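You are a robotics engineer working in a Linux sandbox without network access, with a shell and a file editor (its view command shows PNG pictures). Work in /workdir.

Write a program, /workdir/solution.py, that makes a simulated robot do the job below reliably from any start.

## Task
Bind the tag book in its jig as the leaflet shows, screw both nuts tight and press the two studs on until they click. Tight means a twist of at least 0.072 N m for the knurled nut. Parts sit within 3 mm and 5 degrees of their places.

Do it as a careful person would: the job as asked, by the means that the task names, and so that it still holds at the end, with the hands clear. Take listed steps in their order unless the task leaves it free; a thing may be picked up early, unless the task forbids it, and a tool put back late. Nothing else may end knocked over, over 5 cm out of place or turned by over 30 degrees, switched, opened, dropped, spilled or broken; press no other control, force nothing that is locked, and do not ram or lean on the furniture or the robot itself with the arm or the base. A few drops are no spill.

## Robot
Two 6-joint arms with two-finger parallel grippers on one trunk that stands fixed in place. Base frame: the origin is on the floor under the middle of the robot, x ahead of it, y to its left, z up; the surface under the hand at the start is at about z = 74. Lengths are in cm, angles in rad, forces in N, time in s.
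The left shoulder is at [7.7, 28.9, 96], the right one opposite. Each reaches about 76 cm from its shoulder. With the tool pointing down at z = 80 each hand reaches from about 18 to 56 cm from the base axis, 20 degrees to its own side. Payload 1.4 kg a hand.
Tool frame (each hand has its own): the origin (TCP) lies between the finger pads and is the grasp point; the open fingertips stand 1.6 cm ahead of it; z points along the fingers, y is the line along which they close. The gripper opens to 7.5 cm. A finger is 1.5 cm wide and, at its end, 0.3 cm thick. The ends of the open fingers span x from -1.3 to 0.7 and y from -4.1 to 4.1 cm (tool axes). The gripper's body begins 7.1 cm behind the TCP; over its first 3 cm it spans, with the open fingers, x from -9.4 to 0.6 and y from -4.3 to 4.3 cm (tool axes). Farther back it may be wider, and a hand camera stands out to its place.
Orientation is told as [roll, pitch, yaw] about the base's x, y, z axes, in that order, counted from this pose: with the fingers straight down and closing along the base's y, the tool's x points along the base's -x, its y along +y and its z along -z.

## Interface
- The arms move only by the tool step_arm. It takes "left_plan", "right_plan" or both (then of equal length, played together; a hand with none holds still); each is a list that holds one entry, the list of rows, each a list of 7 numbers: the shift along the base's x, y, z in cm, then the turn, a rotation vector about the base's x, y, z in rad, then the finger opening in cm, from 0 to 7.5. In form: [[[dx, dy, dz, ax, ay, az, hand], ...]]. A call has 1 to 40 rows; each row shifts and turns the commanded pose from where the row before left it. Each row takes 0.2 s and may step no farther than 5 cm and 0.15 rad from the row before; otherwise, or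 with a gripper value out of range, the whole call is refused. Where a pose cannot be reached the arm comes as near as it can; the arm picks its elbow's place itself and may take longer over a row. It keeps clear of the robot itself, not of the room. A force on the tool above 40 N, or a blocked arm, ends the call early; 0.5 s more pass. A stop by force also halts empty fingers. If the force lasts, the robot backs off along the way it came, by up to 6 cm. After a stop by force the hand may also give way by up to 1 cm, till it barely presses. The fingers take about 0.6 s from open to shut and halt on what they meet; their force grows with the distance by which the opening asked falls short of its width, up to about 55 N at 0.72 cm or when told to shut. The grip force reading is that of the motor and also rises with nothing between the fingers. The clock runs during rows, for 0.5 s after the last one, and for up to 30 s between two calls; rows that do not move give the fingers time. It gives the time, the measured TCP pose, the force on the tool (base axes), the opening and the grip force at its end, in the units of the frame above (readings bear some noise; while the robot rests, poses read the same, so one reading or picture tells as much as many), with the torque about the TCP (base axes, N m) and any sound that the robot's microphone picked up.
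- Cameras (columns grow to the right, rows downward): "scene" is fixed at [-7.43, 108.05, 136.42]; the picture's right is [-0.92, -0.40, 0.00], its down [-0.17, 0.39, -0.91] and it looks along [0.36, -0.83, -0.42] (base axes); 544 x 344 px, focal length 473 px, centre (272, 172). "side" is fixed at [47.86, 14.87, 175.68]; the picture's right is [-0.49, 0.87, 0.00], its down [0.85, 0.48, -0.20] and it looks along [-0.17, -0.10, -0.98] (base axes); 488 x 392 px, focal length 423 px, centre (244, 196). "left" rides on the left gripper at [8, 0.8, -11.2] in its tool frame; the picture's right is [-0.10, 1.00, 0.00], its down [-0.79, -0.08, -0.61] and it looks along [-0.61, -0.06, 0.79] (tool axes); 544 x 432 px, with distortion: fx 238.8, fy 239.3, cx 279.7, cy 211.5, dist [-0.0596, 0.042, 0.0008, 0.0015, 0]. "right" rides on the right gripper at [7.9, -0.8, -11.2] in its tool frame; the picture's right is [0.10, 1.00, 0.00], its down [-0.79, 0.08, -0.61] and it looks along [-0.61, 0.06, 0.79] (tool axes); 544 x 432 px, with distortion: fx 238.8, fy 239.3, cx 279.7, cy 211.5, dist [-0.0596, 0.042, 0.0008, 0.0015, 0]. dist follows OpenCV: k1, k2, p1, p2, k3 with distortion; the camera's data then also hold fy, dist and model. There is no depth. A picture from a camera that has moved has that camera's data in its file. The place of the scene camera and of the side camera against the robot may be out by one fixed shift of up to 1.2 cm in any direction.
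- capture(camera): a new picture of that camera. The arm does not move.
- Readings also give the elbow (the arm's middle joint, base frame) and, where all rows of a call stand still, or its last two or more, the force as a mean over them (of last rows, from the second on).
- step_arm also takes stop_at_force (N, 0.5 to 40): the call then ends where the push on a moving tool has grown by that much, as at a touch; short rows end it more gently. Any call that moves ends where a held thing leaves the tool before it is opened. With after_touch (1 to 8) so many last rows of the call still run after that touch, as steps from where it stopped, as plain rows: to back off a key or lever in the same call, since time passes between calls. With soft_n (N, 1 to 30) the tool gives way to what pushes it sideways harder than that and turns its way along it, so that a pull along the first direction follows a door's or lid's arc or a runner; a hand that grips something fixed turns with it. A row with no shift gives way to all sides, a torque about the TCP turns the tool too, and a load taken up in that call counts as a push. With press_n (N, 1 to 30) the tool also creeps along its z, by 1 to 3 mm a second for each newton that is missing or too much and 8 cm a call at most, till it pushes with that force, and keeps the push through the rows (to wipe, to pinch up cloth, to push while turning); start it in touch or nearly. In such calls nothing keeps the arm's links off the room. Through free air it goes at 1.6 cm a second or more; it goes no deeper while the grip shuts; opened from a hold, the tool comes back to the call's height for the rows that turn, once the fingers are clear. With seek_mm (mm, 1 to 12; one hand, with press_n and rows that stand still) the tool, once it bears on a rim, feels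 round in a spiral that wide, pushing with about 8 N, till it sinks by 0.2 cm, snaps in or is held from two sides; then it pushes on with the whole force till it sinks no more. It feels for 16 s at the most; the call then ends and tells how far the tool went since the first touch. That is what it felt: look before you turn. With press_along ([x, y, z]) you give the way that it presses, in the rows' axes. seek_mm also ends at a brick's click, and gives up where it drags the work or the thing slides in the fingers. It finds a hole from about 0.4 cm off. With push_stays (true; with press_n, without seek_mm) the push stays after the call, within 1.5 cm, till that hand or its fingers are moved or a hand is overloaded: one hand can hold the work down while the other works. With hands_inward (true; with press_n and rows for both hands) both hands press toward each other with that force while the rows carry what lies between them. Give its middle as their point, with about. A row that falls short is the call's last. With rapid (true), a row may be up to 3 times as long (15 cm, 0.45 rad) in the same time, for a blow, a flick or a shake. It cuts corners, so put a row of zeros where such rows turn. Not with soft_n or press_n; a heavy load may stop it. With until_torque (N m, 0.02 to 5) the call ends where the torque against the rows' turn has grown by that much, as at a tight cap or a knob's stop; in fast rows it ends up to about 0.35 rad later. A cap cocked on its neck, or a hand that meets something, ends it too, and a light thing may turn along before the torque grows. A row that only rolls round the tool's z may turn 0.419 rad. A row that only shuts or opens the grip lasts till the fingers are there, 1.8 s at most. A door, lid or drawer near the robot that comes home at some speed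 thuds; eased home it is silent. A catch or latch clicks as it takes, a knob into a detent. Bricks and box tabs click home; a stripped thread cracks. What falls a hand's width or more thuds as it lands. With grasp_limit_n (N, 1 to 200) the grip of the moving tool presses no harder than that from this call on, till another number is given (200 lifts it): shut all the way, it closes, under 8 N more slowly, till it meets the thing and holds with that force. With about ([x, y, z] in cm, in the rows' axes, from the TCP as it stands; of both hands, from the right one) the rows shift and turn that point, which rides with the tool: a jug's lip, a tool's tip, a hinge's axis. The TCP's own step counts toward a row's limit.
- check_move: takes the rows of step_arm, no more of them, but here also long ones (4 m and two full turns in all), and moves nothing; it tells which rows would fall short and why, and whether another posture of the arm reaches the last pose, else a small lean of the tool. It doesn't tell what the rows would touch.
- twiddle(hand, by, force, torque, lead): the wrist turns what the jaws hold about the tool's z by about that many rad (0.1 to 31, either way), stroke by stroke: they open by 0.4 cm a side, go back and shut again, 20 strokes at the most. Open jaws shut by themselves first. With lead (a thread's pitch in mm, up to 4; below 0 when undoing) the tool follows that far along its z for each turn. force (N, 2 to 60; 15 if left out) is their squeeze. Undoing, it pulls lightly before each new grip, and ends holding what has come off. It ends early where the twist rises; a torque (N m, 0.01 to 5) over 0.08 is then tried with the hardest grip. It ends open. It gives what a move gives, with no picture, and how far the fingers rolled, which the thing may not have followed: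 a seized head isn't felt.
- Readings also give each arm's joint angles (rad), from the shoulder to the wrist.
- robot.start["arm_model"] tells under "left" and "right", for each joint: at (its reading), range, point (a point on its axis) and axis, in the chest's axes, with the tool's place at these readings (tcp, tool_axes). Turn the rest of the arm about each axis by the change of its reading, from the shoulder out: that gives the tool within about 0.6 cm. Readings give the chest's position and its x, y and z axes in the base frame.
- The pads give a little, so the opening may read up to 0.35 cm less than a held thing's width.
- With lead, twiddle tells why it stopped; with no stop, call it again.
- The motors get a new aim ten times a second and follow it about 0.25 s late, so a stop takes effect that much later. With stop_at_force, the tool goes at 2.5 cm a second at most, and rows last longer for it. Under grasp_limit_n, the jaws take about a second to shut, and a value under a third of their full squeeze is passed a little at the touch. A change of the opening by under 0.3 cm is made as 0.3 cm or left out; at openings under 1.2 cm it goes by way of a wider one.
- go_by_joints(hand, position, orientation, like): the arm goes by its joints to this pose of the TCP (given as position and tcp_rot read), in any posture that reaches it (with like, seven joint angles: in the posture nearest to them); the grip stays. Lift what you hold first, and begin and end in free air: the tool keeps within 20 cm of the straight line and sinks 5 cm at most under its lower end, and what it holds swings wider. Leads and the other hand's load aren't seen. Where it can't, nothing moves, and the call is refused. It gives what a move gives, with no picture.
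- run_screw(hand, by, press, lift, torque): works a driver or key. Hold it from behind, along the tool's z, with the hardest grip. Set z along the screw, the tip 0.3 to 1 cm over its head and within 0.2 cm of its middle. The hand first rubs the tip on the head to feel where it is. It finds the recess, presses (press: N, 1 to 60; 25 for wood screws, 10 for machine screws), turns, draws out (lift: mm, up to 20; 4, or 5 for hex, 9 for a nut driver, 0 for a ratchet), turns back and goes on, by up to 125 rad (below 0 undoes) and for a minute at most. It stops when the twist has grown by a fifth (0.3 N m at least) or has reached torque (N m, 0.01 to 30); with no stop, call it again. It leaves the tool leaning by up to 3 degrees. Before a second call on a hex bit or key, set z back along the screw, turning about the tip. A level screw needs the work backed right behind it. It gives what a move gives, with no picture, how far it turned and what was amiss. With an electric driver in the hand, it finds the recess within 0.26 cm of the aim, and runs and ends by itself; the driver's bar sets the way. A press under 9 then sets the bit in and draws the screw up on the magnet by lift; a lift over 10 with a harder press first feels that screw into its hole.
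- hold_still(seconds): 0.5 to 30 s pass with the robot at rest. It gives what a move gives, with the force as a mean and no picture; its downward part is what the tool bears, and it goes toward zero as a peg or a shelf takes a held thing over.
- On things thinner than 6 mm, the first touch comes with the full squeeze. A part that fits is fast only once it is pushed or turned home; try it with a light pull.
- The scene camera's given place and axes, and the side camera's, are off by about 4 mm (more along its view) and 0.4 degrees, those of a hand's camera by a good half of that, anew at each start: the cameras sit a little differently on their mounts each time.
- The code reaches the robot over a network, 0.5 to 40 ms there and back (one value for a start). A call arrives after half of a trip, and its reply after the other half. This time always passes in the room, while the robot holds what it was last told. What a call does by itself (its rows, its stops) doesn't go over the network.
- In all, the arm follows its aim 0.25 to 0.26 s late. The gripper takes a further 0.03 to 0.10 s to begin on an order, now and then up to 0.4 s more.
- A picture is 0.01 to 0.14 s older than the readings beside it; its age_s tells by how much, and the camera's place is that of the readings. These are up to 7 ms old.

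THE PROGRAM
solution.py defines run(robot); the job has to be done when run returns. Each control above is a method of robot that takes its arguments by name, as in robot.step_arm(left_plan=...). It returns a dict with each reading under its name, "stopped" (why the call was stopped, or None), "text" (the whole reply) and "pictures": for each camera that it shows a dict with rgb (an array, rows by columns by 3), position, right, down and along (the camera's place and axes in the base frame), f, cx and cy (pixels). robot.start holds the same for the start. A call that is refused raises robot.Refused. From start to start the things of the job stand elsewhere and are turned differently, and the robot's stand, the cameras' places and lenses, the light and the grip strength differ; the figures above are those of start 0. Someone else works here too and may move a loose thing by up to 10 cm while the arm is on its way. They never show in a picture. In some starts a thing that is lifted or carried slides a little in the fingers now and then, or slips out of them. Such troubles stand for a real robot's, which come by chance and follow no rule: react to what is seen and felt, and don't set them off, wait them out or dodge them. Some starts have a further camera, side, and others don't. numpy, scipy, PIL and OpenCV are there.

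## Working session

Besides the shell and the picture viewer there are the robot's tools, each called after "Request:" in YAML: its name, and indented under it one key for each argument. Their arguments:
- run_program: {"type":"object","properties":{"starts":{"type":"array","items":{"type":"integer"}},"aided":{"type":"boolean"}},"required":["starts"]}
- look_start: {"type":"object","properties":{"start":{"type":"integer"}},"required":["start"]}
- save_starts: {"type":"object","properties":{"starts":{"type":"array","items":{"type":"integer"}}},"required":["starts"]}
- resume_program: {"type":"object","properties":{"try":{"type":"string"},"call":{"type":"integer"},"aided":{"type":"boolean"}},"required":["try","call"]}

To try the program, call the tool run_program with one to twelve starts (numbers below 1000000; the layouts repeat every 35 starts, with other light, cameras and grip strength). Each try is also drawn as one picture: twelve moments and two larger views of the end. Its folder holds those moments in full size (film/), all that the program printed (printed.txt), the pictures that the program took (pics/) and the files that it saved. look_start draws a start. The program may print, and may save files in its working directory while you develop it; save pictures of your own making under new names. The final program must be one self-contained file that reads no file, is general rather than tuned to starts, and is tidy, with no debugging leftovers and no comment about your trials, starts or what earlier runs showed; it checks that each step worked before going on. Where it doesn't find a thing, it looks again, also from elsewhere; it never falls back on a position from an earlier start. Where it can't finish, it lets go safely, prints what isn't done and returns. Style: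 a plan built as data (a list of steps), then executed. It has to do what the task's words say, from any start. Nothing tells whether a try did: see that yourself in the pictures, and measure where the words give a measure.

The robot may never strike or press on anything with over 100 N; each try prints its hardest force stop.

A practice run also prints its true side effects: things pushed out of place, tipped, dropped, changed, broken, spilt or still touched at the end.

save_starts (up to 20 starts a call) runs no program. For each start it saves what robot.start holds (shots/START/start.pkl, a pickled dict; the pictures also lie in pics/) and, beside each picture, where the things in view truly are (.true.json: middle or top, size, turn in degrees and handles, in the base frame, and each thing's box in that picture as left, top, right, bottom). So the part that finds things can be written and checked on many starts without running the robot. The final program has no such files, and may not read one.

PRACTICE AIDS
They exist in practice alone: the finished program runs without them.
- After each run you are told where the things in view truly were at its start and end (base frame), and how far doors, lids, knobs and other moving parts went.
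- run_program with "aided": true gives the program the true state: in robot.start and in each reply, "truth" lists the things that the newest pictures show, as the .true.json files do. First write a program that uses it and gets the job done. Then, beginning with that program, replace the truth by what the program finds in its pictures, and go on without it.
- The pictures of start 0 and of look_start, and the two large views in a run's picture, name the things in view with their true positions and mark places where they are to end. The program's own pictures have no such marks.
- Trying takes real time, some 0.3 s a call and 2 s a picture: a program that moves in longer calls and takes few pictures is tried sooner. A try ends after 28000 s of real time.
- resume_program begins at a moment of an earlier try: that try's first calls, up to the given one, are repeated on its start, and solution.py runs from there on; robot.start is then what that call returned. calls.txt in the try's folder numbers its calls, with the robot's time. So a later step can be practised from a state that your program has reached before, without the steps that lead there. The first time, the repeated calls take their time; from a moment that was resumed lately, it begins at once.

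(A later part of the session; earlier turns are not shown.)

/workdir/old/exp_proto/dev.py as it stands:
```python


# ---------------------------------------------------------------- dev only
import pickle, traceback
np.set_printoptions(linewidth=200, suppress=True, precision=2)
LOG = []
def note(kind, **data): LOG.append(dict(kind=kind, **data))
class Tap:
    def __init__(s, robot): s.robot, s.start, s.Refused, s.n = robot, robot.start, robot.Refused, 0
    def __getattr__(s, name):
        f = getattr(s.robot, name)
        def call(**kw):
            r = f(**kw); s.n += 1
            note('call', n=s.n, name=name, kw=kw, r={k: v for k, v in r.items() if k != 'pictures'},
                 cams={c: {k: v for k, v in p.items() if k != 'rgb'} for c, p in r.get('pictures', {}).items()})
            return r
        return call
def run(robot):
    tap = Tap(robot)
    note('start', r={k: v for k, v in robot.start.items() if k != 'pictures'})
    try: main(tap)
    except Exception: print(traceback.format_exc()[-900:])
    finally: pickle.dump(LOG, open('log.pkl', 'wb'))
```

```bash
cd /workdir; cat src/45_grasps.py src/50_hand.py
```

```text
# ---------------------------------------------------------------- grasps
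# A grasp is the tool's pose in the frame of the part.

PAD = np.array([(x, 0, z) for x in np.arange(-2.5, 0.65, 0.1) for z in np.arange(-0.45, 1.6, 0.1)
                if x > -0.5 - 0.85 * (1.55 - z)])
HULL = np.array([(x, y, z) for x, z in ((9.8, -9.8), (11.3, -11.8)) for y in (-3, 0, 3)]           # the camera
                + [(x, y, -7.1) for x in (-9.4, -4.5, 0.6) for y in (-4.3, 0, 4.3)])                # the body


def pinch(kind, yaw, tilt, along=0.0):
    """The grasp that centres the pads on a part, this far along it. The angles are in degrees."""
    axes = attitude(np.radians(yaw), np.radians(tilt))
    pad = PAD @ axes.T
    lift = (-0.2 if kind.height == SHEET else 0.25) - pad[:, 2].min()
    middle = pad[pad[:, 2] + lift < kind.height].mean(0)
    return frame([-middle[0], along - middle[1], lift], axes)


def fitting_grasps(kind):
    """The grasps in which a part can go into the book, the best first."""
    if kind.round:
        return [pinch(kind, 0, tilt) for tilt in range(-15, -50, -5)]
    return [pinch(kind, 90 * np.sign(tilt), tilt) for tilt in (-20, -25, -30, 20, 25, 30, -35, -40, 35, -45)]


def carrying_grasps(kind):
    """The grasps in which a part can be moved from one place on the table to another."""
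    tilts = (-20, -25, -15, -30, -10, -35, -40, 0, 10, 20)
    if kind.round:
        return [pinch(kind, 0, tilt) for tilt in tilts]
    return [pinch(kind, yaw, tilt, kind.middle[1]) for tilt in tilts for yaw in (90, -90)]


def fingertip(pose):
    """The height of the fingers' lowest point."""
    return carry(pose, PAD)[:, 2].min()


# ---------------------------------------------------------------- hands

TRAVEL = PLATE + 10                     # the tool's least height on its way from place to place
SURE, POSSIBLE = 0.7, 0.45              # shares of an outline that a picture must back
LOOSELY = [2, 2, 2, 0.08, 0.08, 0.08]   # how far the jig may be from where a first look puts it
PLACE_ERROR = 0.5                       # of the tool's place as it is read
JOINT_ERRORS = [0.012, 0.025, 0.03, 0.04, 0.04, 0.05]


class Hand(Arm):
    """An arm with its camera, whose true place on the hand comes from where it sees the fingers."""

    def __init__(self, robot, side):
        super().__init__(robot, side)
        data = robot.start["pictures"][side]
        axes = Rotation.from_matrix(np.transpose([data["right"], data["down"], data["along"]])).as_matrix()
        drawn = inverse(frame(data["position"], axes)) @ self.pose
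        self.mount = inverse(Picture(data).fit(Fingers(self.opening), drawn, [0.25] * 3 + [0.004] * 3, 12).pose)
        self.outward = 1 if side == "left" else -1
        self.home = self.jig = None                         # the jig's pose as first and as last seen by this hand
        self.table_tint = None
        self.strain = 0.0                                   # how far plans may eat into the joints' spare room
        self.load = self.held = None                        # the kind in the fingers and its pose in the tool's frame
        self.grasp = self.source = None                     # the grasp that was meant, and where the part lay
        self.engaged = False                                # whether that part is on its post or pin

    def look(self):
        picture = Picture(self.robot.capture(camera=self.side)["pictures"][self.side], self.pose @ self.mount)
        picture.blank_gripper(self.mount, self.opening)
        picture.table_tint = self.table_tint
        return picture

    # ---- getting about

    def rise(self, height=TRAVEL):
        if self.pose[2, 3] < height - 1:
            self.slide(shifted(self.pose, (height - self.pose[2, 3]) * Z), speed=2.5)

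    def travel(self, pose, **options):
        """Go up, across and down to a pose."""
        if np.linalg.norm(difference(pose, self.pose) * [1, 1, 0.2, 5, 5, 5]) < 1 and not options:
            return self.slide(pose)
        self.rise()
        self.swing(shifted(pose, max(0, TRAVEL - pose[2, 3]) * Z), **options)
        if pose[2, 3] < TRAVEL:
            self.slide(pose)

    def stand_at(self, position, yaw, tilt):
        """Go to a viewpoint, or to the nearest one in reach."""
        pose = frame(position, attitude(np.radians(yaw), np.radians(tilt)))
        ring = self.points[0] + 35 * unit((pose[:3, 3] - self.points[0]) * [1, 1, 0])
        choices = [shifted(pose, share * (ring - pose[:3, 3]) * [1, 1, 0]) for share in np.arange(0, 0.8, 0.05)]
        self.travel(max(choices, key=lambda choice: min(self.room(choice), 0)), grip=OPEN)

    def park(self):
        position = [28, 42, 95] if self.side == "left" else [30, -32, 95]
        if np.linalg.norm(self.pose[:3, 3] - position) > 4:
            self.travel(frame(position, DOWN))
            self.relax()

    def can_work(self, *poses):
        """Whether the tool reaches these poses from above, with camera and body clear of trays, book and leaflet."""
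        x, y, z = np.vstack([carry(inverse(self.jig) @ pose, HULL) for pose in poses]).T
        over_book = (np.abs(x) < 4.5) & (y > -13) & (y < 2.5)
        clear = (z > np.where(over_book, POST_TOP + 1, 0.7)) & (x < 12 + 0.3 * z)
        return clear.all() and self.room(*poses) > -self.strain

    def facing(self, position):
        """The upright pose at a position that is turned the way the arm reaches there."""
        return upright(position, np.arctan2(*(position - self.points[0])[1::-1]))

    def workable(self, kind, pose, grasp):
        """The pose, or one in which the part looks the same, that the grasp can be used at; else None."""
        if kind.round:
            twins = [self.facing(pose[:3, 3]) @ upright((0, 0, 0), turn) for turn in np.radians([0, -25, 25, -50, 50])]
        else:
            twins = [pose @ upright((0, 0, 0), turn) for turn in ((0, np.pi) if kind is SPACER_BAR else (0,))]
        return next((twin for twin in twins if self.can_work(twin @ grasp, shifted(twin @ grasp, 1.5 * Z))), None)

    # ---- finding the jig

    def spot_jig(self):
        """Look for the jig from one place after the other. Yields each fit with its picture."""
        for x, y in ((40, 2), (48, 8), (34, -6), (44, 14), (42, -4)):
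            self.stand_at([x, y * self.outward, 101], 0, -12)
            picture = self.look()
            if self.home is None:
                self.table_tint = picture.table_tint = picture.common_tint((28, 64, -48, 48))
            for fit in picture.search(BINDING_JIG, (25, 75, -35, 35), PLATE)[:1]:
                yield picture.fit(JIG, fit.pose, LOOSELY, 5, tries=24), picture

    def find_jig(self):
        """Find the jig; the first time, also the errors of the joint readings from how it looks from three sides."""
        for fit, picture in self.spot_jig():
            self.jig = upright(fit.pose[:3, 3], yaw_of(fit.pose))
            if self.home is not None:
                return
            if self.calibrate([(self.links, inverse(picture.camera) @ fit.pose, fit.information)]):
                self.home = self.jig
                return
            self.offsets, self.shift = np.zeros(6), np.zeros(3)
        raise Interrupted(f"the {self.side} camera does not find the jig")

    def calibrate(self, views):
        misfit = self.adjust(views)
        for yaw, tilt, offset in ((0, -20, [-1, 2, 13]), (-45, -25, [-2, 3, 12]), (-85, -30, [-2, 5, 12])):
            self.stand_at(carry(self.jig, BINDING_JIG.middle) + offset * np.array([1, self.outward, 1]),
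                          yaw * self.outward, tilt)
            picture = self.look()
            fit = picture.fit(JIG, self.jig, LOOSELY, 24, tries=24)
            if fit.backed > SURE:
                views.append((self.links, inverse(picture.camera) @ fit.pose, fit.information))
                misfit = self.adjust(views)
        return len(views) > 2 and misfit < 2.2

    def adjust(self, views):
        """Find the joints' offsets and the level jig's pose that best explain the views. Gives the misfit."""
        floor = np.diag([0.05, 0.05, 0.05, 0.003, 0.003, 0.003]) ** 2
        whiten = [np.linalg.cholesky(np.linalg.inv(np.linalg.inv(information + np.eye(6)) + floor)).T
                  for _, _, information in views]

        def misfit(values):
            offsets, self.shift, jig = values[:6], values[6:9], upright([*values[9:11], PLATE], values[11])
            errors = [offsets / JOINT_ERRORS, self.shift / 1.5]
            for weights, (links, pose, _) in zip(whiten, views):
                tool = self.forward(links + offsets)
                errors.append(weights @ twist_of(inverse(tool @ self.mount @ pose) @ jig))
                errors.append((difference(tool, self.forward(links))[:3] + self.shift) / PLACE_ERROR)
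            return np.concatenate(errors)

        best = least_squares(misfit, np.r_[self.offsets, self.shift, self.jig[:2, 3], yaw_of(self.jig)],
                             loss="soft_l1", f_scale=2)
        self.offsets, self.shift, self.jig = best.x[:6], best.x[6:9], upright([*best.x[9:11], PLATE], best.x[11])
        return np.sqrt(np.mean(best.fun ** 2))

    # ---- taking and leaving parts

    def approach(self, kind, pose, grasp, others):
        """Hover over a part and look at it closely. Gives its pose, or that of one like it near by, or None."""
        self.travel(shifted(pose @ grasp, 3 * Z), grip=min(OPEN, kind.width + 1.9))
        picture = self.look()
        fit = picture.fit_loose(kind, pose, 16, others)
        if fit.backed < max(kind.sure, SURE):
            x, y = carry(pose, kind.middle)[:2]
            fit = max([fit] + picture.search(kind, (x - 16, x + 16, y - 16, y + 16), pose[2, 3], others),
                      key=lambda fit: fit.backed)
        if fit.backed < 0.9 * kind.sure:
            return None
        if kind.round:
            return upright(fit.pose[:3, 3], yaw_of(pose))
        return fit.pose if lean_of(fit.pose) > 0.08 else upright(fit.pose[:3, 3], yaw_of(fit.pose))

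    def touch_down(self, expected):
        """Lower the open fingers till their tips meet what a part stands on. Gives its height."""
        for depth in (0.5, 1.0, 1.5):
            self.hoist(self.pose[2, 3] - fingertip(self.pose) + expected - depth)
            if fingertip(self.pose) > expected - depth + 0.3:
                break
        floor = fingertip(self.pose)
        self.relax()
        return floor

    def straddle(self, kind, pose, grasp):
        """Bring the open fingers down round a part. Gives its pose, put right by the height of what it stands on."""
        above = shifted(pose @ grasp, 0.7 * Z)
        self.slide(above)
        self.settle(above, 0.15, 0.3, 4)
        self.take_aim(pose @ grasp, 0.07, 4)
        if self.engaged or not kind.round:
            self.hoist((pose @ grasp)[2, 3])
            return pose
        floor, sight = self.touch_down(pose[2, 3]), pose[:3, 3] - (above @ self.mount)[:3, 3]
        pose = shifted(pose, sight * (floor - pose[2, 3]) / sight[2])
        self.settle(pose @ grasp, 0.1, 0.07, 5)
        return pose

    def take_hold(self, kind, pose, grasp, others):
        spread = [0.3, 0.3, 0.02, 0.002, 0.002, 0.002] if kind.round else [0.3, 0.3, 0.3, 0.01, 0.01, 0.03]
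        for slack in (0, 0, 0.1, 0.2):
            pose = self.straddle(kind, pose, grasp)
            fit = self.look().fit(kind.shape, pose, spread, 8, others)
            pose, miss = fit.pose, difference(self.pose, fit.pose @ grasp)
            if fit.backed < POSSIBLE:
                break
            if np.linalg.norm(miss[:2]) < 0.28 + slack and -0.25 - slack < miss[2] < (0.2 if kind.round else 0.32):
                self.load, self.grasp, self.source, self.held = kind, grasp, pose, inverse(self.pose) @ pose
                self.held[1, 3] = 0
                return self.shut()
        raise Interrupted(f"the {kind.name} is not between the fingers")

    def shut(self):
        self.send([], grip=0, still=3)
        self.check_grip()

    def pick(self, kind, pose, grasp, others):
        self.take_hold(kind, pose, grasp, others)
        self.rise()
        self.check_load(self.look())

    def holds(self):
        return self.grip == 0 and self.opening > 0.2

    def check_grip(self):
        if abs(self.opening - self.load.width + 0.1) > 0.4:
            raise Interrupted(f"the {self.load.name} is not held as it should be")

    def check_load(self, picture):
        """See where the part sits in the fingers now."""
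        self.check_grip()
        kind, expected = self.load, self.pose @ self.held
        if kind.round:
            near, far = [0.15, 0.15, 0.02, 0.002, 0.002, 0.002], [0.5, 0.5, 0.3, 0.15, 0.15, 0.002]
        else:
            near, far = [0.15, 0.2, 0.2, 0.05, 0.02, 0.02], [0.2, 0.7, 0.7, 0.25, 0.03, 0.03]
        fit = picture.fit(kind.shape, expected, near, 4)
        if fit.backed < SURE:
            again = picture.fit(kind.shape, expected, far, 16, tries=24)
            fit = again if again.backed > 1.2 * fit.backed else fit
        if fit.backed < POSSIBLE:
            raise Interrupted(f"the {kind.name} has shifted in the fingers")
        self.held = inverse(self.pose) @ fit.pose

    def release(self):
        self.relax()
        self.send([], grip=min(OPEN, self.opening + 1.6), still=2)

    def let_go(self):
        """Open the fingers where they are, if they hold anything, and draw them up."""
        if self.holds():
            self.release()
        self.load, self.engaged = None, False
        self.rise()

    def put(self, pose):
        """Lay the part down at a pose."""
        goal = pose @ inverse(self.held)
        goal = shifted(goal, max(0, pose[2, 3] - fingertip(goal)) * Z)
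        self.travel(shifted(goal, Z))
        self.slide(shifted(goal, -0.2 * Z), speed=0.4, free=False)
        self.let_go()

    # ---- fitting a part over a post or pin

    def peck(self, goal, depth, rubs, first=0):
        """Lower the tool through a pose; if it is held up there, push and rub. Tells whether it got this much deeper."""
        deeper = shifted(goal, -depth * Z)
        self.take_aim(goal)
        self.hoist(deeper[2, 3] - 0.25)
        self.rubbing = min(self.rubbing, 1.0)
        if self.load.round and self.pose[2, 3] > deeper[2, 3]:
            self.bear(deeper, 3)
        for count in range(rubs):
            if self.pose[2, 3] < deeper[2, 3]:
                break
            self.rub(deeper, np.pi / 4 + 1.18 * (first + count), 1.5 + 0.1 * count)
        miss = difference(self.pose, deeper)
        return miss[2] < 0 and np.linalg.norm(miss[:2]) < 0.5

    def correct_height(self, excess):
        """A round part has touched this much too soon: it sits that much lower along the camera's line of sight."""
        part = self.pose @ self.held
        sight = part[:3, 3] - (self.pose @ self.mount)[:3, 3]
        self.held = inverse(self.pose) @ shifted(part, -np.clip(excess + 0.05, -0.15, 0.15) * sight / sight[2])

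    def turn(self, pose, centre, angle, push=0.0):
        """Turn the tool from a pose about the upright line through a centre, bearing down. Gives the new pose."""
        steps = np.r_[0.5, np.ones(int(abs(angle) / 0.13)), 0.5]
        poses = [frame(centre) @ upright((0, 0, 0), share * angle) @ frame(-centre) @ pose
                 for share in np.cumsum(steps) / steps.sum()]
        path = [self.angles]
        for passed in poses:
            path.append(self.reach(passed, path[-1]))
        self.follow(path[1:], free=False, push=push)
        return poses[-1]
```

```bash
cd /workdir; cat src/60_job.py; cat exp/dev.py; cat build.sh
```

```text
# ---------------------------------------------------------------- the job

CLOSED = BACK + 4 * BAR + 3 * SHEET     # the height of the front cover's underside
STEADY = [0.5, 0.5, 0.5, 0.02, 0.02, 0.02]      # how far the book may be from where it was last seen
SEATED = 0.45                           # a part that looks higher than this is held up
TURN = 2 * np.pi
IDLE_TWIST = 0.11                       # N m; the wrist needs less than this while the nut runs freely


def table_spots(kind):
    """Poses for a part on the free table before the jig."""
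    return [upright([-12, -6.5, TABLE - PLATE], turn) @ frame(-kind.middle)
            for turn in np.radians([0] if kind.round else [0, -12, 12, -25, 25])]


def search_offsets():
    """Where to try a fit, counted from where the pictures put it."""
    rings = [(radius * np.cos(angle), radius * np.sin(angle), 0)
             for radius, count in ((0.11, 4), (0.2, 6)) for angle in np.pi / 2 + 2 * np.pi * np.arange(count) / count]
    return [np.array(offset, float) for offset in [(0, 0, 0)] * 3 + rings]


class OutOfReach(Interrupted):
    """No posture of the arms serves."""


class Sighting:
    """A part that was seen lying at a pose, counted from where the jig first stood."""

    def __init__(self, kind, pose, backed):
        self.kind, self.pose, self.backed = kind, pose, backed

    def covers(self, other):
        middle = carry(inverse(self.pose) @ other.pose, other.kind.middle)[:2]
        return cv2.pointPolygonTest(self.kind.outline.astype(np.float32), middle.tolist(), True) > -0.6

    def overlaps(self, other):
        return self.covers(other) or other.covers(self)


class Job:
    """The left hand builds the book. The right one passes it the parts that it cannot reach, by way of the table."""

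    def __init__(self, robot):
        self.worker, self.helper = Hand(robot, "left"), Hand(robot, "right")
        self.loose = []                 # sightings of the parts that lie about
        self.bound = []                 # (kind, pose in the jig's frame) of the parts in the book
        self.surveys, self.troubled = 0, False

    def use(self, hand):
        (self.helper if hand is self.worker else self.worker).park()
        return hand

    def book(self, hand):
        """The shapes of the book so far, with their poses."""
        return [(kind.shape, hand.jig @ pose) for kind, pose in self.bound]

    def fixtures(self, hand):
        return [(JIG, hand.jig)] + self.book(hand)

    def easiest(self, planner, *arguments):
        """What a planner gives with the least strain on the arms' reach that will do."""
        for strain in (0, 0.16, 0.25, 0.33):
            self.worker.strain = self.helper.strain = strain
            plan = planner(*arguments)
            if plan:
                return plan
        raise OutOfReach("no posture of the arms reaches there")

    def get_ready(self):
        for hand in (self.helper, self.worker):
            if hand.home is None:
                self.use(hand).find_jig()
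                self.survey(hand, [(-12, 26), (-2, 26)])

    # ---- finding parts

    def survey(self, hand, viewpoints, kinds=PARTS):
        """Note the loose parts seen from viewpoints that are counted from the jig, toward the hand's own side."""
        x, y = carry(hand.home, BINDING_JIG.middle)[:2]
        for ahead, aside in viewpoints:
            self.use(hand).stand_at([x + ahead, y + aside * hand.outward, 96], 0, -10)
            picture, area = hand.look(), (x - 24, x + 12, hand.pose[1, 3] - 28, hand.pose[1, 3] + 28)
            for kind in kinds:
                for fit in picture.search(kind, area, TRAY + 0.4 * (kind.height == SHEET), self.fixtures(hand)):
                    self.remember(hand, kind, fit.pose, fit.backed)

    def remember(self, hand, kind, pose, backed=2.0):
        """Note a part, unless the book or a part that was seen better explains the sight."""
        x, y, _ = carry(inverse(hand.jig) @ pose, kind.middle)
        new = Sighting(kind, inverse(hand.home) @ pose, backed)
        rivals = [seen for seen in self.loose if seen.overlaps(new)]
        if not (abs(x) < 4 and -13 < y < 2.5) and all(backed > rival.backed for rival in rivals):
            self.loose = [seen for seen in self.loose if seen not in rivals] + [new]

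    def whereabouts(self, kind):
        """Take the best sighting of a kind from the notes; looks round again if there is none."""
        for _ in range(3):
            sightings = [seen for seen in self.loose if seen.kind is kind]
            if sightings:
                best = max(sightings, key=lambda seen: seen.backed)
                self.loose.remove(best)
                return best.pose
            self.surveys += 1
            shift = 3 * (self.surveys % 3 - 1)
            self.survey(self.worker, [(shift - 12, 0), (shift - 2, 0), (shift - 2, 22), (shift - 12, 28)], [kind])
            self.survey(self.helper, [(shift - 12, 26), (shift - 2, 20)], [kind])
        raise Interrupted(f"no {kind.name} is to be seen")

    # ---- fetching parts

    def plan_fetch(self, kind, place, usable):
        """The hand, the part's pose and the grasp to take it with, and where to lay it down if it must be;
        None if it is out of reach."""
        near, grasps = carry(place, kind.middle)[1] > -15, usable()
        for grasp in grasps if near else ():
            pose = self.worker.workable(kind, self.worker.home @ place, grasp)
            if pose is not None:
                return self.worker, pose, grasp, None
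        spots = [spot for spot in table_spots(kind)
                 if any(self.worker.workable(kind, self.worker.home @ spot, grasp) is not None for grasp in grasps)]
        for hand in (self.worker, self.helper) if near else (self.helper, self.worker):
            for grasp in carrying_grasps(kind):
                pose = hand.workable(kind, hand.home @ place, grasp)
                for spot in spots if pose is not None else ():
                    laid = hand.workable(kind, hand.home @ spot, grasp)
                    if laid is not None:
                        return hand, pose, grasp, laid
        return None

    def fetch(self, kind, usable):
        """Get a part of this kind into the worker's fingers, in one of the grasps that usable lists."""
        for _ in range(8):
            try:
                hand, pose, grasp, spot = self.easiest(self.plan_fetch, kind, self.whereabouts(kind), usable)
            except OutOfReach:
                continue
            found = self.use(hand).approach(kind, pose, grasp, self.fixtures(hand))
            if found is None:
                continue
            if np.linalg.norm(difference(found, pose) * [1, 1, 1, 8, 8, 8]) > 2.5:
                self.remember(hand, kind, found)
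                continue
            hand.pick(kind, found, grasp, self.fixtures(hand))
            if spot is None:
                return
            hand.put(spot)
            self.remember(hand, kind, spot)
        raise Interrupted(f"the {kind.name} could not be picked up")

    # ---- work at the book

    def line_up(self, base, pose, others):
        """Look at the part in the fingers and at a shape under it. Gives that shape's pose."""
        hand = self.worker
        picture = hand.look()
        hand.check_load(picture)
        fit = picture.fit(base, pose, STEADY, 8, others + [(hand.load.shape, hand.pose @ hand.held)])
        if fit.backed < POSSIBLE:
            raise Interrupted("the book is not where it was")
        return fit.pose

    def set_on(self, base, pose, others, place, rubs):
        """Fit the held part over what stands up from a shape; place is its pose there as it first touches.
        Gives the shape's pose as last seen."""
        hand = self.worker
        hand.travel(shifted(pose @ place @ inverse(hand.held), 0.5 * Z))
        for count, offset in enumerate(search_offsets()):
            for last in (False, False, True):
                pose = self.line_up(base, pose, others)
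                goal = pose @ frame(offset) @ place @ inverse(hand.held)
                miss = difference(shifted(goal, 0.5 * Z), hand.pose)
                if last or np.linalg.norm(miss * [1, 1, 0.7, 0, 0, 4]) < 0.45:
                    break
                hand.slide(shifted(goal, 0.5 * Z))
            if hand.peck(goal, 0.25, rubs, count * rubs):
                return pose
            if hand.load.round:
                hand.correct_height(hand.pose[2, 3] - goal[2, 3])
            hand.hoist(goal[2, 3] + 0.6)
        raise Interrupted(f"the {hand.load.name} does not go on")

    def inspect(self, kind, seat, grasp, highest):
        """Look for a part at its seat in the book, or held up above it. Gives how far above, or None."""
        hand = self.use(self.worker)
        view = hand.jig @ seat @ grasp
        view = shifted(view, (TRAVEL - view[2, 3]) * Z)
        if np.linalg.norm(difference(view, hand.pose)[:3]) > 1.5 or hand.grip < kind.width:
            hand.travel(view, grip=min(OPEN, kind.width + 1.9))
        picture = hand.look()
        jig = picture.fit(JIG, hand.jig, STEADY, 8, self.book(hand) + [(kind.shape, hand.jig @ seat)])
        if jig.backed < 0.6:
            hand.find_jig()
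            raise Interrupted("the jig is not where it was")
        hand.jig, best = jig.pose, Fit(seat)
        spread = [0.1, 0.1, 0.4, 0.002, 0.002, 0.002] if kind.round else [0.1, 0.1, 0.4, 0.06, 0.03, 0.03]
        for height in np.arange(seat[2, 3], highest + 0.1, 0.3):
            raised = hand.jig @ shifted(seat, (height - seat[2, 3]) * Z)
            fit = picture.fit(kind.shape, raised, spread, 2, [(JIG, hand.jig)], tries=2)
            if fit.backed > best.backed + 0.03 and picture.resembles(kind, fit.pose):
                best = fit
        astray = (inverse(hand.jig @ seat) @ best.pose)[:3, 3]
        note("confirm", name=kind.name, astray=twist_of(inverse(hand.jig @ seat) @ best.pose), backed=(jig.backed, best.backed))
        return astray[2] if best.backed > min(0.55, kind.sure) and np.hypot(*astray[:2]) < 0.35 else None

    def confirm(self, kind, seat, grasp):
        """Count a part to the book if it is seen at its seat."""
        height = self.inspect(kind, seat, grasp, seat[2, 3] + 0.6)
        if height is None or height > SEATED:
            raise Interrupted(f"the {kind.name} does not sit where it should")
        self.bound.append((kind, seat))

    def regrasp(self, kind, pose, grasp):
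        """Take hold of a part that is on its post or pin already."""
        hand = self.worker
        hand.travel(shifted(pose @ grasp, 2 * Z), grip=min(OPEN, kind.width + 1.4))
        hand.engaged = True
        hand.take_hold(kind, pose, grasp, ())

    # ---- pages and bars

    def threading_grasps(self, kind, seat):
        hand = self.worker
        return [grasp for grasp in fitting_grasps(kind)
                if hand.can_work(hand.jig @ seat @ grasp, hand.jig @ frame((POST_TOP + 0.6) * Z) @ grasp)]

    def thread(self, kind):
        """Thread a page or bar onto the posts and lay it on the stack."""
        hand, seat = self.worker, frame((BACK + sum(other.height for other, _ in self.bound)) * Z)
        usable = partial(self.threading_grasps, kind, seat)
        grasp = self.easiest(usable)[0]
        height = self.inspect(kind, seat, grasp, POST_TOP) if self.troubled else None
        if height is None:
            self.fetch(kind, usable)
        elif height > SEATED:
            self.regrasp(kind, hand.jig @ shifted(seat, height * Z), grasp)
        if hand.load:
            grasp = inverse(hand.held)
            self.lower(seat)
        self.confirm(kind, seat, grasp)

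    def lower(self, seat):
        """Work the held page or bar over the posts' ends and their shoulders, down to its seat."""
        hand, shoulder = self.worker, frame((POST_TOP - THREAD) * Z)
        for _ in range(3):
            if not hand.engaged:
                hand.jig = self.set_on(JIG, hand.jig, self.book(hand), frame(POST_TOP * Z), 3)
            goal = hand.jig @ shoulder @ inverse(hand.held)
            hand.engaged = hand.pose[2, 3] < goal[2, 3] - 0.3 or hand.peck(goal, 0.25, 12)
            if hand.engaged:
                break
            hand.hoist(goal[2, 3] + THREAD + 0.6)
        else:
            raise Interrupted(f"the {hand.load.name} sticks on the posts")
        goal = shifted(hand.jig @ seat @ inverse(hand.held), 0.3 * Z)
        if goal[2, 3] < hand.pose[2, 3]:
            hand.slide(goal, speed=0.6, free=False)
        hand.let_go()

    # ---- nuts

    def trimmings(self):
        """The shapes on the front cover, with their poses."""
        return [(kind.shape, self.worker.jig @ pose) for kind, pose in self.bound if kind.round]

    def sweep(self, position, grasp):
        """The least and greatest yaw of a nut at this position between which a grasp can turn it, if wide enough."""
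        hand = self.worker
        middle, ends = yaw_of(hand.facing(position)), []
        for way in (-1, 1):
            turns = middle + way * np.radians(np.arange(0, 91, 10))
            ends += list(takewhile(lambda turn: hand.can_work(upright(position + Z / 2, turn) @ grasp), turns))[-1:]
        return ends if ends and np.ptp(ends) > 0.8 else None

    def screwing_grasps(self, position):
        sweeps = [(self.sweep(position, grasp), grasp) for grasp in fitting_grasps(KNURLED_NUT)]
        spans = [(min(np.ptp(ends), 2.0), grasp) for ends, grasp in sweeps if ends]
        return [grasp for _, grasp in sorted(spans, key=lambda span: -span[0])]

    def screw(self, x):
        """Set a nut on the post at x and screw it down tight."""
        hand, seat = self.worker, frame([x, 0, CLOSED + SHEET])
        position = (hand.jig @ seat)[:3, 3]
        grasps = self.easiest(self.screwing_grasps, position)
        seat = inverse(hand.jig) @ hand.facing(position)
        height = self.inspect(KNURLED_NUT, seat, grasps[0], POST_TOP) if self.troubled else None
        if height is None:
            self.fetch(KNURLED_NUT, lambda: grasps)
            least, greatest = self.easiest(self.sweep, position, hand.grasp)
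            cover = hand.jig @ frame(CLOSED * Z)
            place = upright([x, 0, POST_TOP - CLOSED], (least + 3 * greatest) / 4 - yaw_of(cover))
            cover = self.set_on(COVER, cover, self.trimmings(), place, 0)
            hand.engaged = True
            self.tighten(carry(cover, [x, 0, SHEET]), 5.3 * TURN)
        else:
            self.regrasp(KNURLED_NUT, hand.jig @ shifted(seat, height * Z), grasps[0])
            self.tighten(hand.source[:3, 3] - height * Z, 0)
        hand.let_go()
        self.confirm(KNURLED_NUT, seat, hand.grasp)

    def tighten(self, centre, slack):
        """Turn the nut down: in whole strokes for its slack, then bit by bit till the wrist feels it tight."""
        hand, felt = self.worker, 0.0
        least, greatest = self.easiest(self.sweep, centre, hand.grasp)
        nut = hand.pose @ hand.held
        yaw = yaw_of(nut)
        tool = upright([*centre[:2], nut[2, 3]], yaw) @ inverse(hand.held)
        while felt < 0.15:
            if slack < -8 * TURN:
                raise Interrupted("the nut does not get tight")
            if yaw < least + 0.15:
                hand.release()
                tool, yaw = hand.turn(upright(centre + 0.1 * Z, yaw) @ hand.grasp, centre, greatest - yaw), greatest
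                hand.settle(tool, 0.22, 0.2, 3)
                hand.shut()
            step = min(yaw - least, max(slack, 0.2))
            tool, yaw, slack = hand.turn(tool, centre, -step, push=3), yaw - step, slack - step
            felt = max(0.0, felt + hand.twist - IDLE_TWIST) * (slack < 0)
            note("probe", twist=hand.twist, felt=felt, slack=slack, yaw=yaw, miss=difference(hand.pose, tool), lag=hand.aim - hand.joints, truth=peek(hand) if yaw < least + 0.15 or felt >= 0.15 else None)

    # ---- studs

    def pressing_grasps(self, kind, seat):
        hand = self.worker
        poses = [hand.facing((hand.jig @ seat)[:3, 3] + height * Z) for height in (0, 2.5)]
        return [grasp for grasp in fitting_grasps(kind) if hand.can_work(*(pose @ grasp for pose in poses))]

    def press(self, kind, y):
        """Set a stud on the pin at y and press it till it clicks."""
        hand, seat = self.worker, frame([0, y, CLOSED + SHEET])
        grasps = self.easiest(self.pressing_grasps, kind, seat)
        seat = inverse(hand.jig) @ hand.facing((hand.jig @ seat)[:3, 3])
        height = self.inspect(kind, seat, grasps[0], CLOSED + PIN_TOP) if self.troubled else None
        if height is None:
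            self.fetch(kind, lambda: grasps)
            cover, hand.clicks = hand.jig @ frame(CLOSED * Z), 0
            cover = self.set_on(COVER, cover, self.trimmings(), upright([0, y, PIN_TOP], yaw_of(seat)), 0)
            hand.engaged = True
            self.push_home(cover @ upright([0, y, SHEET], yaw_of(seat)) @ inverse(hand.held))
        elif not hand.clicks:
            self.regrasp(kind, hand.jig @ shifted(seat, height * Z), grasps[0])
            self.push_home(shifted(hand.pose, -height * Z))
        self.confirm(kind, seat, hand.grasp)

    def push_home(self, goal):
        hand = self.worker
        for push in range(6, 37, 3):
            if not hand.clicks:
                hand.bear(goal, push)
                note("press", push=push, heard=hand.reply.get("heard"), miss=difference(hand.pose, goal))
        if not hand.clicks:
            raise Interrupted(f"the {hand.load.name} does not click")
        hand.let_go()

    # ---- trouble

    def recover(self):
        """Empty both hands safely: a part that is on its post stays there, any other goes back where it lay."""
        for hand in (self.worker, self.helper):
            kind = None if hand.engaged else hand.load
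            hand.relax()
            hand.send([], still=2)
            if kind and hand.holds():
                if np.linalg.norm(difference(hand.source @ hand.grasp, hand.pose)[:3]) > 1:
                    hand.put(hand.source)
                self.remember(hand, kind, hand.source)
            elif kind:
                self.loose = [seen for seen in self.loose if seen.kind is not kind]
            hand.let_go()

    def withdraw(self):
        self.recover()
        self.helper.park()
        self.worker.park()

    def attempt(self, text, action, arguments):
        """Do a step, clearing up and trying again after trouble. Tells whether it was done."""
        self.troubled = False
        for _ in range(5):
            try:
                if self.troubled:
                    self.recover()
                action(self, *arguments)
                return True
            except (Interrupted, self.worker.robot.Refused) as trouble:
                print(f"While trying to {text}: {trouble}")
                note("trouble", text=str(trouble))
                self.troubled = True
        return False


PLAN = [
    ("find the jig and the parts", Job.get_ready),
    ("thread the first spacer bar", Job.thread, SPACER_BAR),
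    ("thread the pink page", Job.thread, PINK_PAGE),
    ("thread the second spacer bar", Job.thread, SPACER_BAR),
    ("thread the cream page", Job.thread, CREAM_PAGE),
    ("thread the third spacer bar", Job.thread, SPACER_BAR),
    ("thread the gold page", Job.thread, GOLD_PAGE),
    ("thread the fourth spacer bar", Job.thread, SPACER_BAR),
    ("thread the front cover", Job.thread, FRONT_COVER),
    ("screw the far nut tight", Job.screw, POST_X),
    ("screw the near nut tight", Job.screw, -POST_X),
    ("press on the rose stud", Job.press, ROSE_STUD, MIDDLE_PIN),
    ("press on the jewel stud", Job.press, JEWEL_STUD, TIP_PIN),
    ("take the hands clear", Job.withdraw),
]


def run(robot):
    job = Job(robot)
    for index, (text, action, *arguments) in enumerate(PLAN):
        if not job.attempt(text, action, arguments):
            print("Not done:", "; ".join(step[0] for step in PLAN[index:]))
            job.attempt("let go", Job.withdraw, ())
            return
    print("The book is bound.")


# ---------------------------------------------------------------- dev only
import pickle, traceback, io, glob, time
np.set_printoptions(linewidth=200, suppress=True, precision=2)
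LOG = []; TAP = [None]
def note(kind_, **data): LOG.append(dict(kind=kind_, n=TAP[0].n, wall=time.time(), cpu=time.process_time(), **data))
def named(x): return next((k for k, v in globals().items() if v is x and k.isupper()), None)
class Tap:
    def __init__(s, robot): s.robot, s.start, s.Refused, s.n = robot, robot.start, robot.Refused, 0; TAP[0] = s
    def __getattr__(s, name):
        f = getattr(s.robot, name)
        def call(**kw):
            if s.n > MOST: raise RuntimeError('too long')
            r = f(**kw); s.n += 1
            note('call', name=name, kw=kw, r={k: v for k, v in r.items() if k not in ('pictures', 'text')},
                 cams={c: {k: v for k, v in p.items() if k != 'rgb'} for c, p in r.get('pictures', {}).items()})
            return r
        return call
def peek(hand):
    if 'truth' not in hand.robot.start or not PEEK: return None
    return [(t['name'], t['centre'], t['yaw'], t.get('tilt')) for t in hand.robot.capture(camera=hand.side).get('truth', []) if t['name'] == 'back cover' or (t['name'] == 'knurled nut' and t['centre'][2] > 78)]
_look, _fit, _loose, _peck, _adjust = Hand.look, Picture.fit, Picture.fit_loose, Hand.peck, Hand.adjust
def look(self):
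    P = _look(self); P.n, P.mount, P.opening = self.robot.n, self.mount, self.opening
    note('look', side=self.side, camera=P.camera, mount=self.mount, opening=self.opening, tint=self.table_tint, by=traceback.extract_stack()[-2].name); return P
def fit(self, shape, expected, spread, reach, others=(), tries=12):
    f = _fit(self, shape, expected, spread, reach, others, tries)
    if hasattr(self, 'n'):
        b = inverse(self.camera)
        note('fit', shape=named(shape), pose=b @ f.pose, guess=b @ expected, backed=f.backed, count=f.count, others=[(named(s), b @ p) for s, p in others], mount=self.mount, opening=self.opening, camera=self.camera, by=[fr.name for fr in traceback.extract_stack()[-5:-1] if fr.name[0] != '<' and fr.name != 'loose'][-2:]); LOG[-1]['n'] = self.n
    return f
def loose(self, kind, *a):
    f = _loose(self, kind, *a); LOG[-1].update(what=kind.name, alike=float(f.backed > 0)); return f
def peck(self, goal, depth, rubs, first=0):
    n = self.robot.n; ok = _peck(self, goal, depth, rubs, first)
    note('peck', what=self.load.name, ok=ok, calls=self.robot.n - n, miss=difference(self.pose, goal), rubs=sum(e['kind'] == 'rub' and e['n'] > n for e in LOG[-80:]), most=rubs); return ok
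_rub = Arm.rub
def rub(self, *a): z = self.pose[2, 3]; _rub(self, *a); note('rub', force=self.rubbing, z=z, goal=a[0][2, 3])
def adjust(self, views): r = _adjust(self, views); note('adjust', side=self.side, misfit=r, offsets=self.offsets, jig=self.jig); return r
Hand.look, Picture.fit, Picture.fit_loose, Hand.peck, Hand.adjust, Arm.rub = look, fit, loose, peck, adjust, rub
def freeze(job):
    class P(pickle.Pickler):
        def persistent_id(s, o): return 'robot' if o is TAP[0] else named(o) if isinstance(o, Kind) else None
        def reducer_override(s, o):
            if isinstance(o, (Job, Hand, Fit, Sighting)): return (dict, ([('cls', type(o).__name__)] + [(k, v) for k, v in o.__dict__.items() if k != 'reply'],))
            return NotImplemented
    b = io.BytesIO(); P(b).dump(job); return b.getvalue()
def thaw(blob):
    class U(pickle.Unpickler):
        def persistent_load(s, i): return TAP[0] if i == 'robot' else globals()[i]
    def build(o):
        if isinstance(o, dict) and 'cls' in o:
            x = object.__new__(globals()[o['cls']]); x.__dict__.update({k: build(v) for k, v in o.items() if k != 'cls'}); return x
        return type(o)(map(build, o)) if isinstance(o, (list, tuple)) else o
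    return build(U(io.BytesIO(blob)).load())
PEEK = True; RESUME = None; UNTIL = 99; MOST = 1300
def main(robot):
    first = 0
    if RESUME:
        first = RESUME[1]; job = thaw([e for e in pickle.load(open(glob.glob('/workdir/runs/%s*/log.pkl' % RESUME[0])[0], 'rb')) if e['kind'] == 'step' and e['index'] == first][0]['state'])
    else: job = Job(robot)
    for k, (text, action, *args) in list(enumerate(PLAN))[first:UNTIL]:
        note('step', index=k, text=text, state=freeze(job))
        if not job.attempt(text, action, args): break
    note('step', index=k + 1, text='end', state=freeze(job)); print('done', robot.n)
def run(robot):
    tap = Tap(robot); t = time.time()
    note('start', r={k: v for k, v in robot.start.items() if k != 'pictures'})
    try: main(tap)
    except Exception: note('error', text=traceback.format_exc()); print([e['text'] for e in LOG if e['kind'] == 'step'][-1:], tap.n, traceback.format_exc()[-300:])
    finally: print('%d s' % (time.time() - t)); pickle.dump(LOG, open('log.pkl', 'wb'))
#!/bin/bash
# usage: build.sh [python lines]  -> dev build
cd /workdir; (cat src/[0-6]*.py exp/dev.py; for l in "$@"; do echo "$l"; done) > solution.py; python3 -m py_compile solution.py && wc -l solution.py
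```

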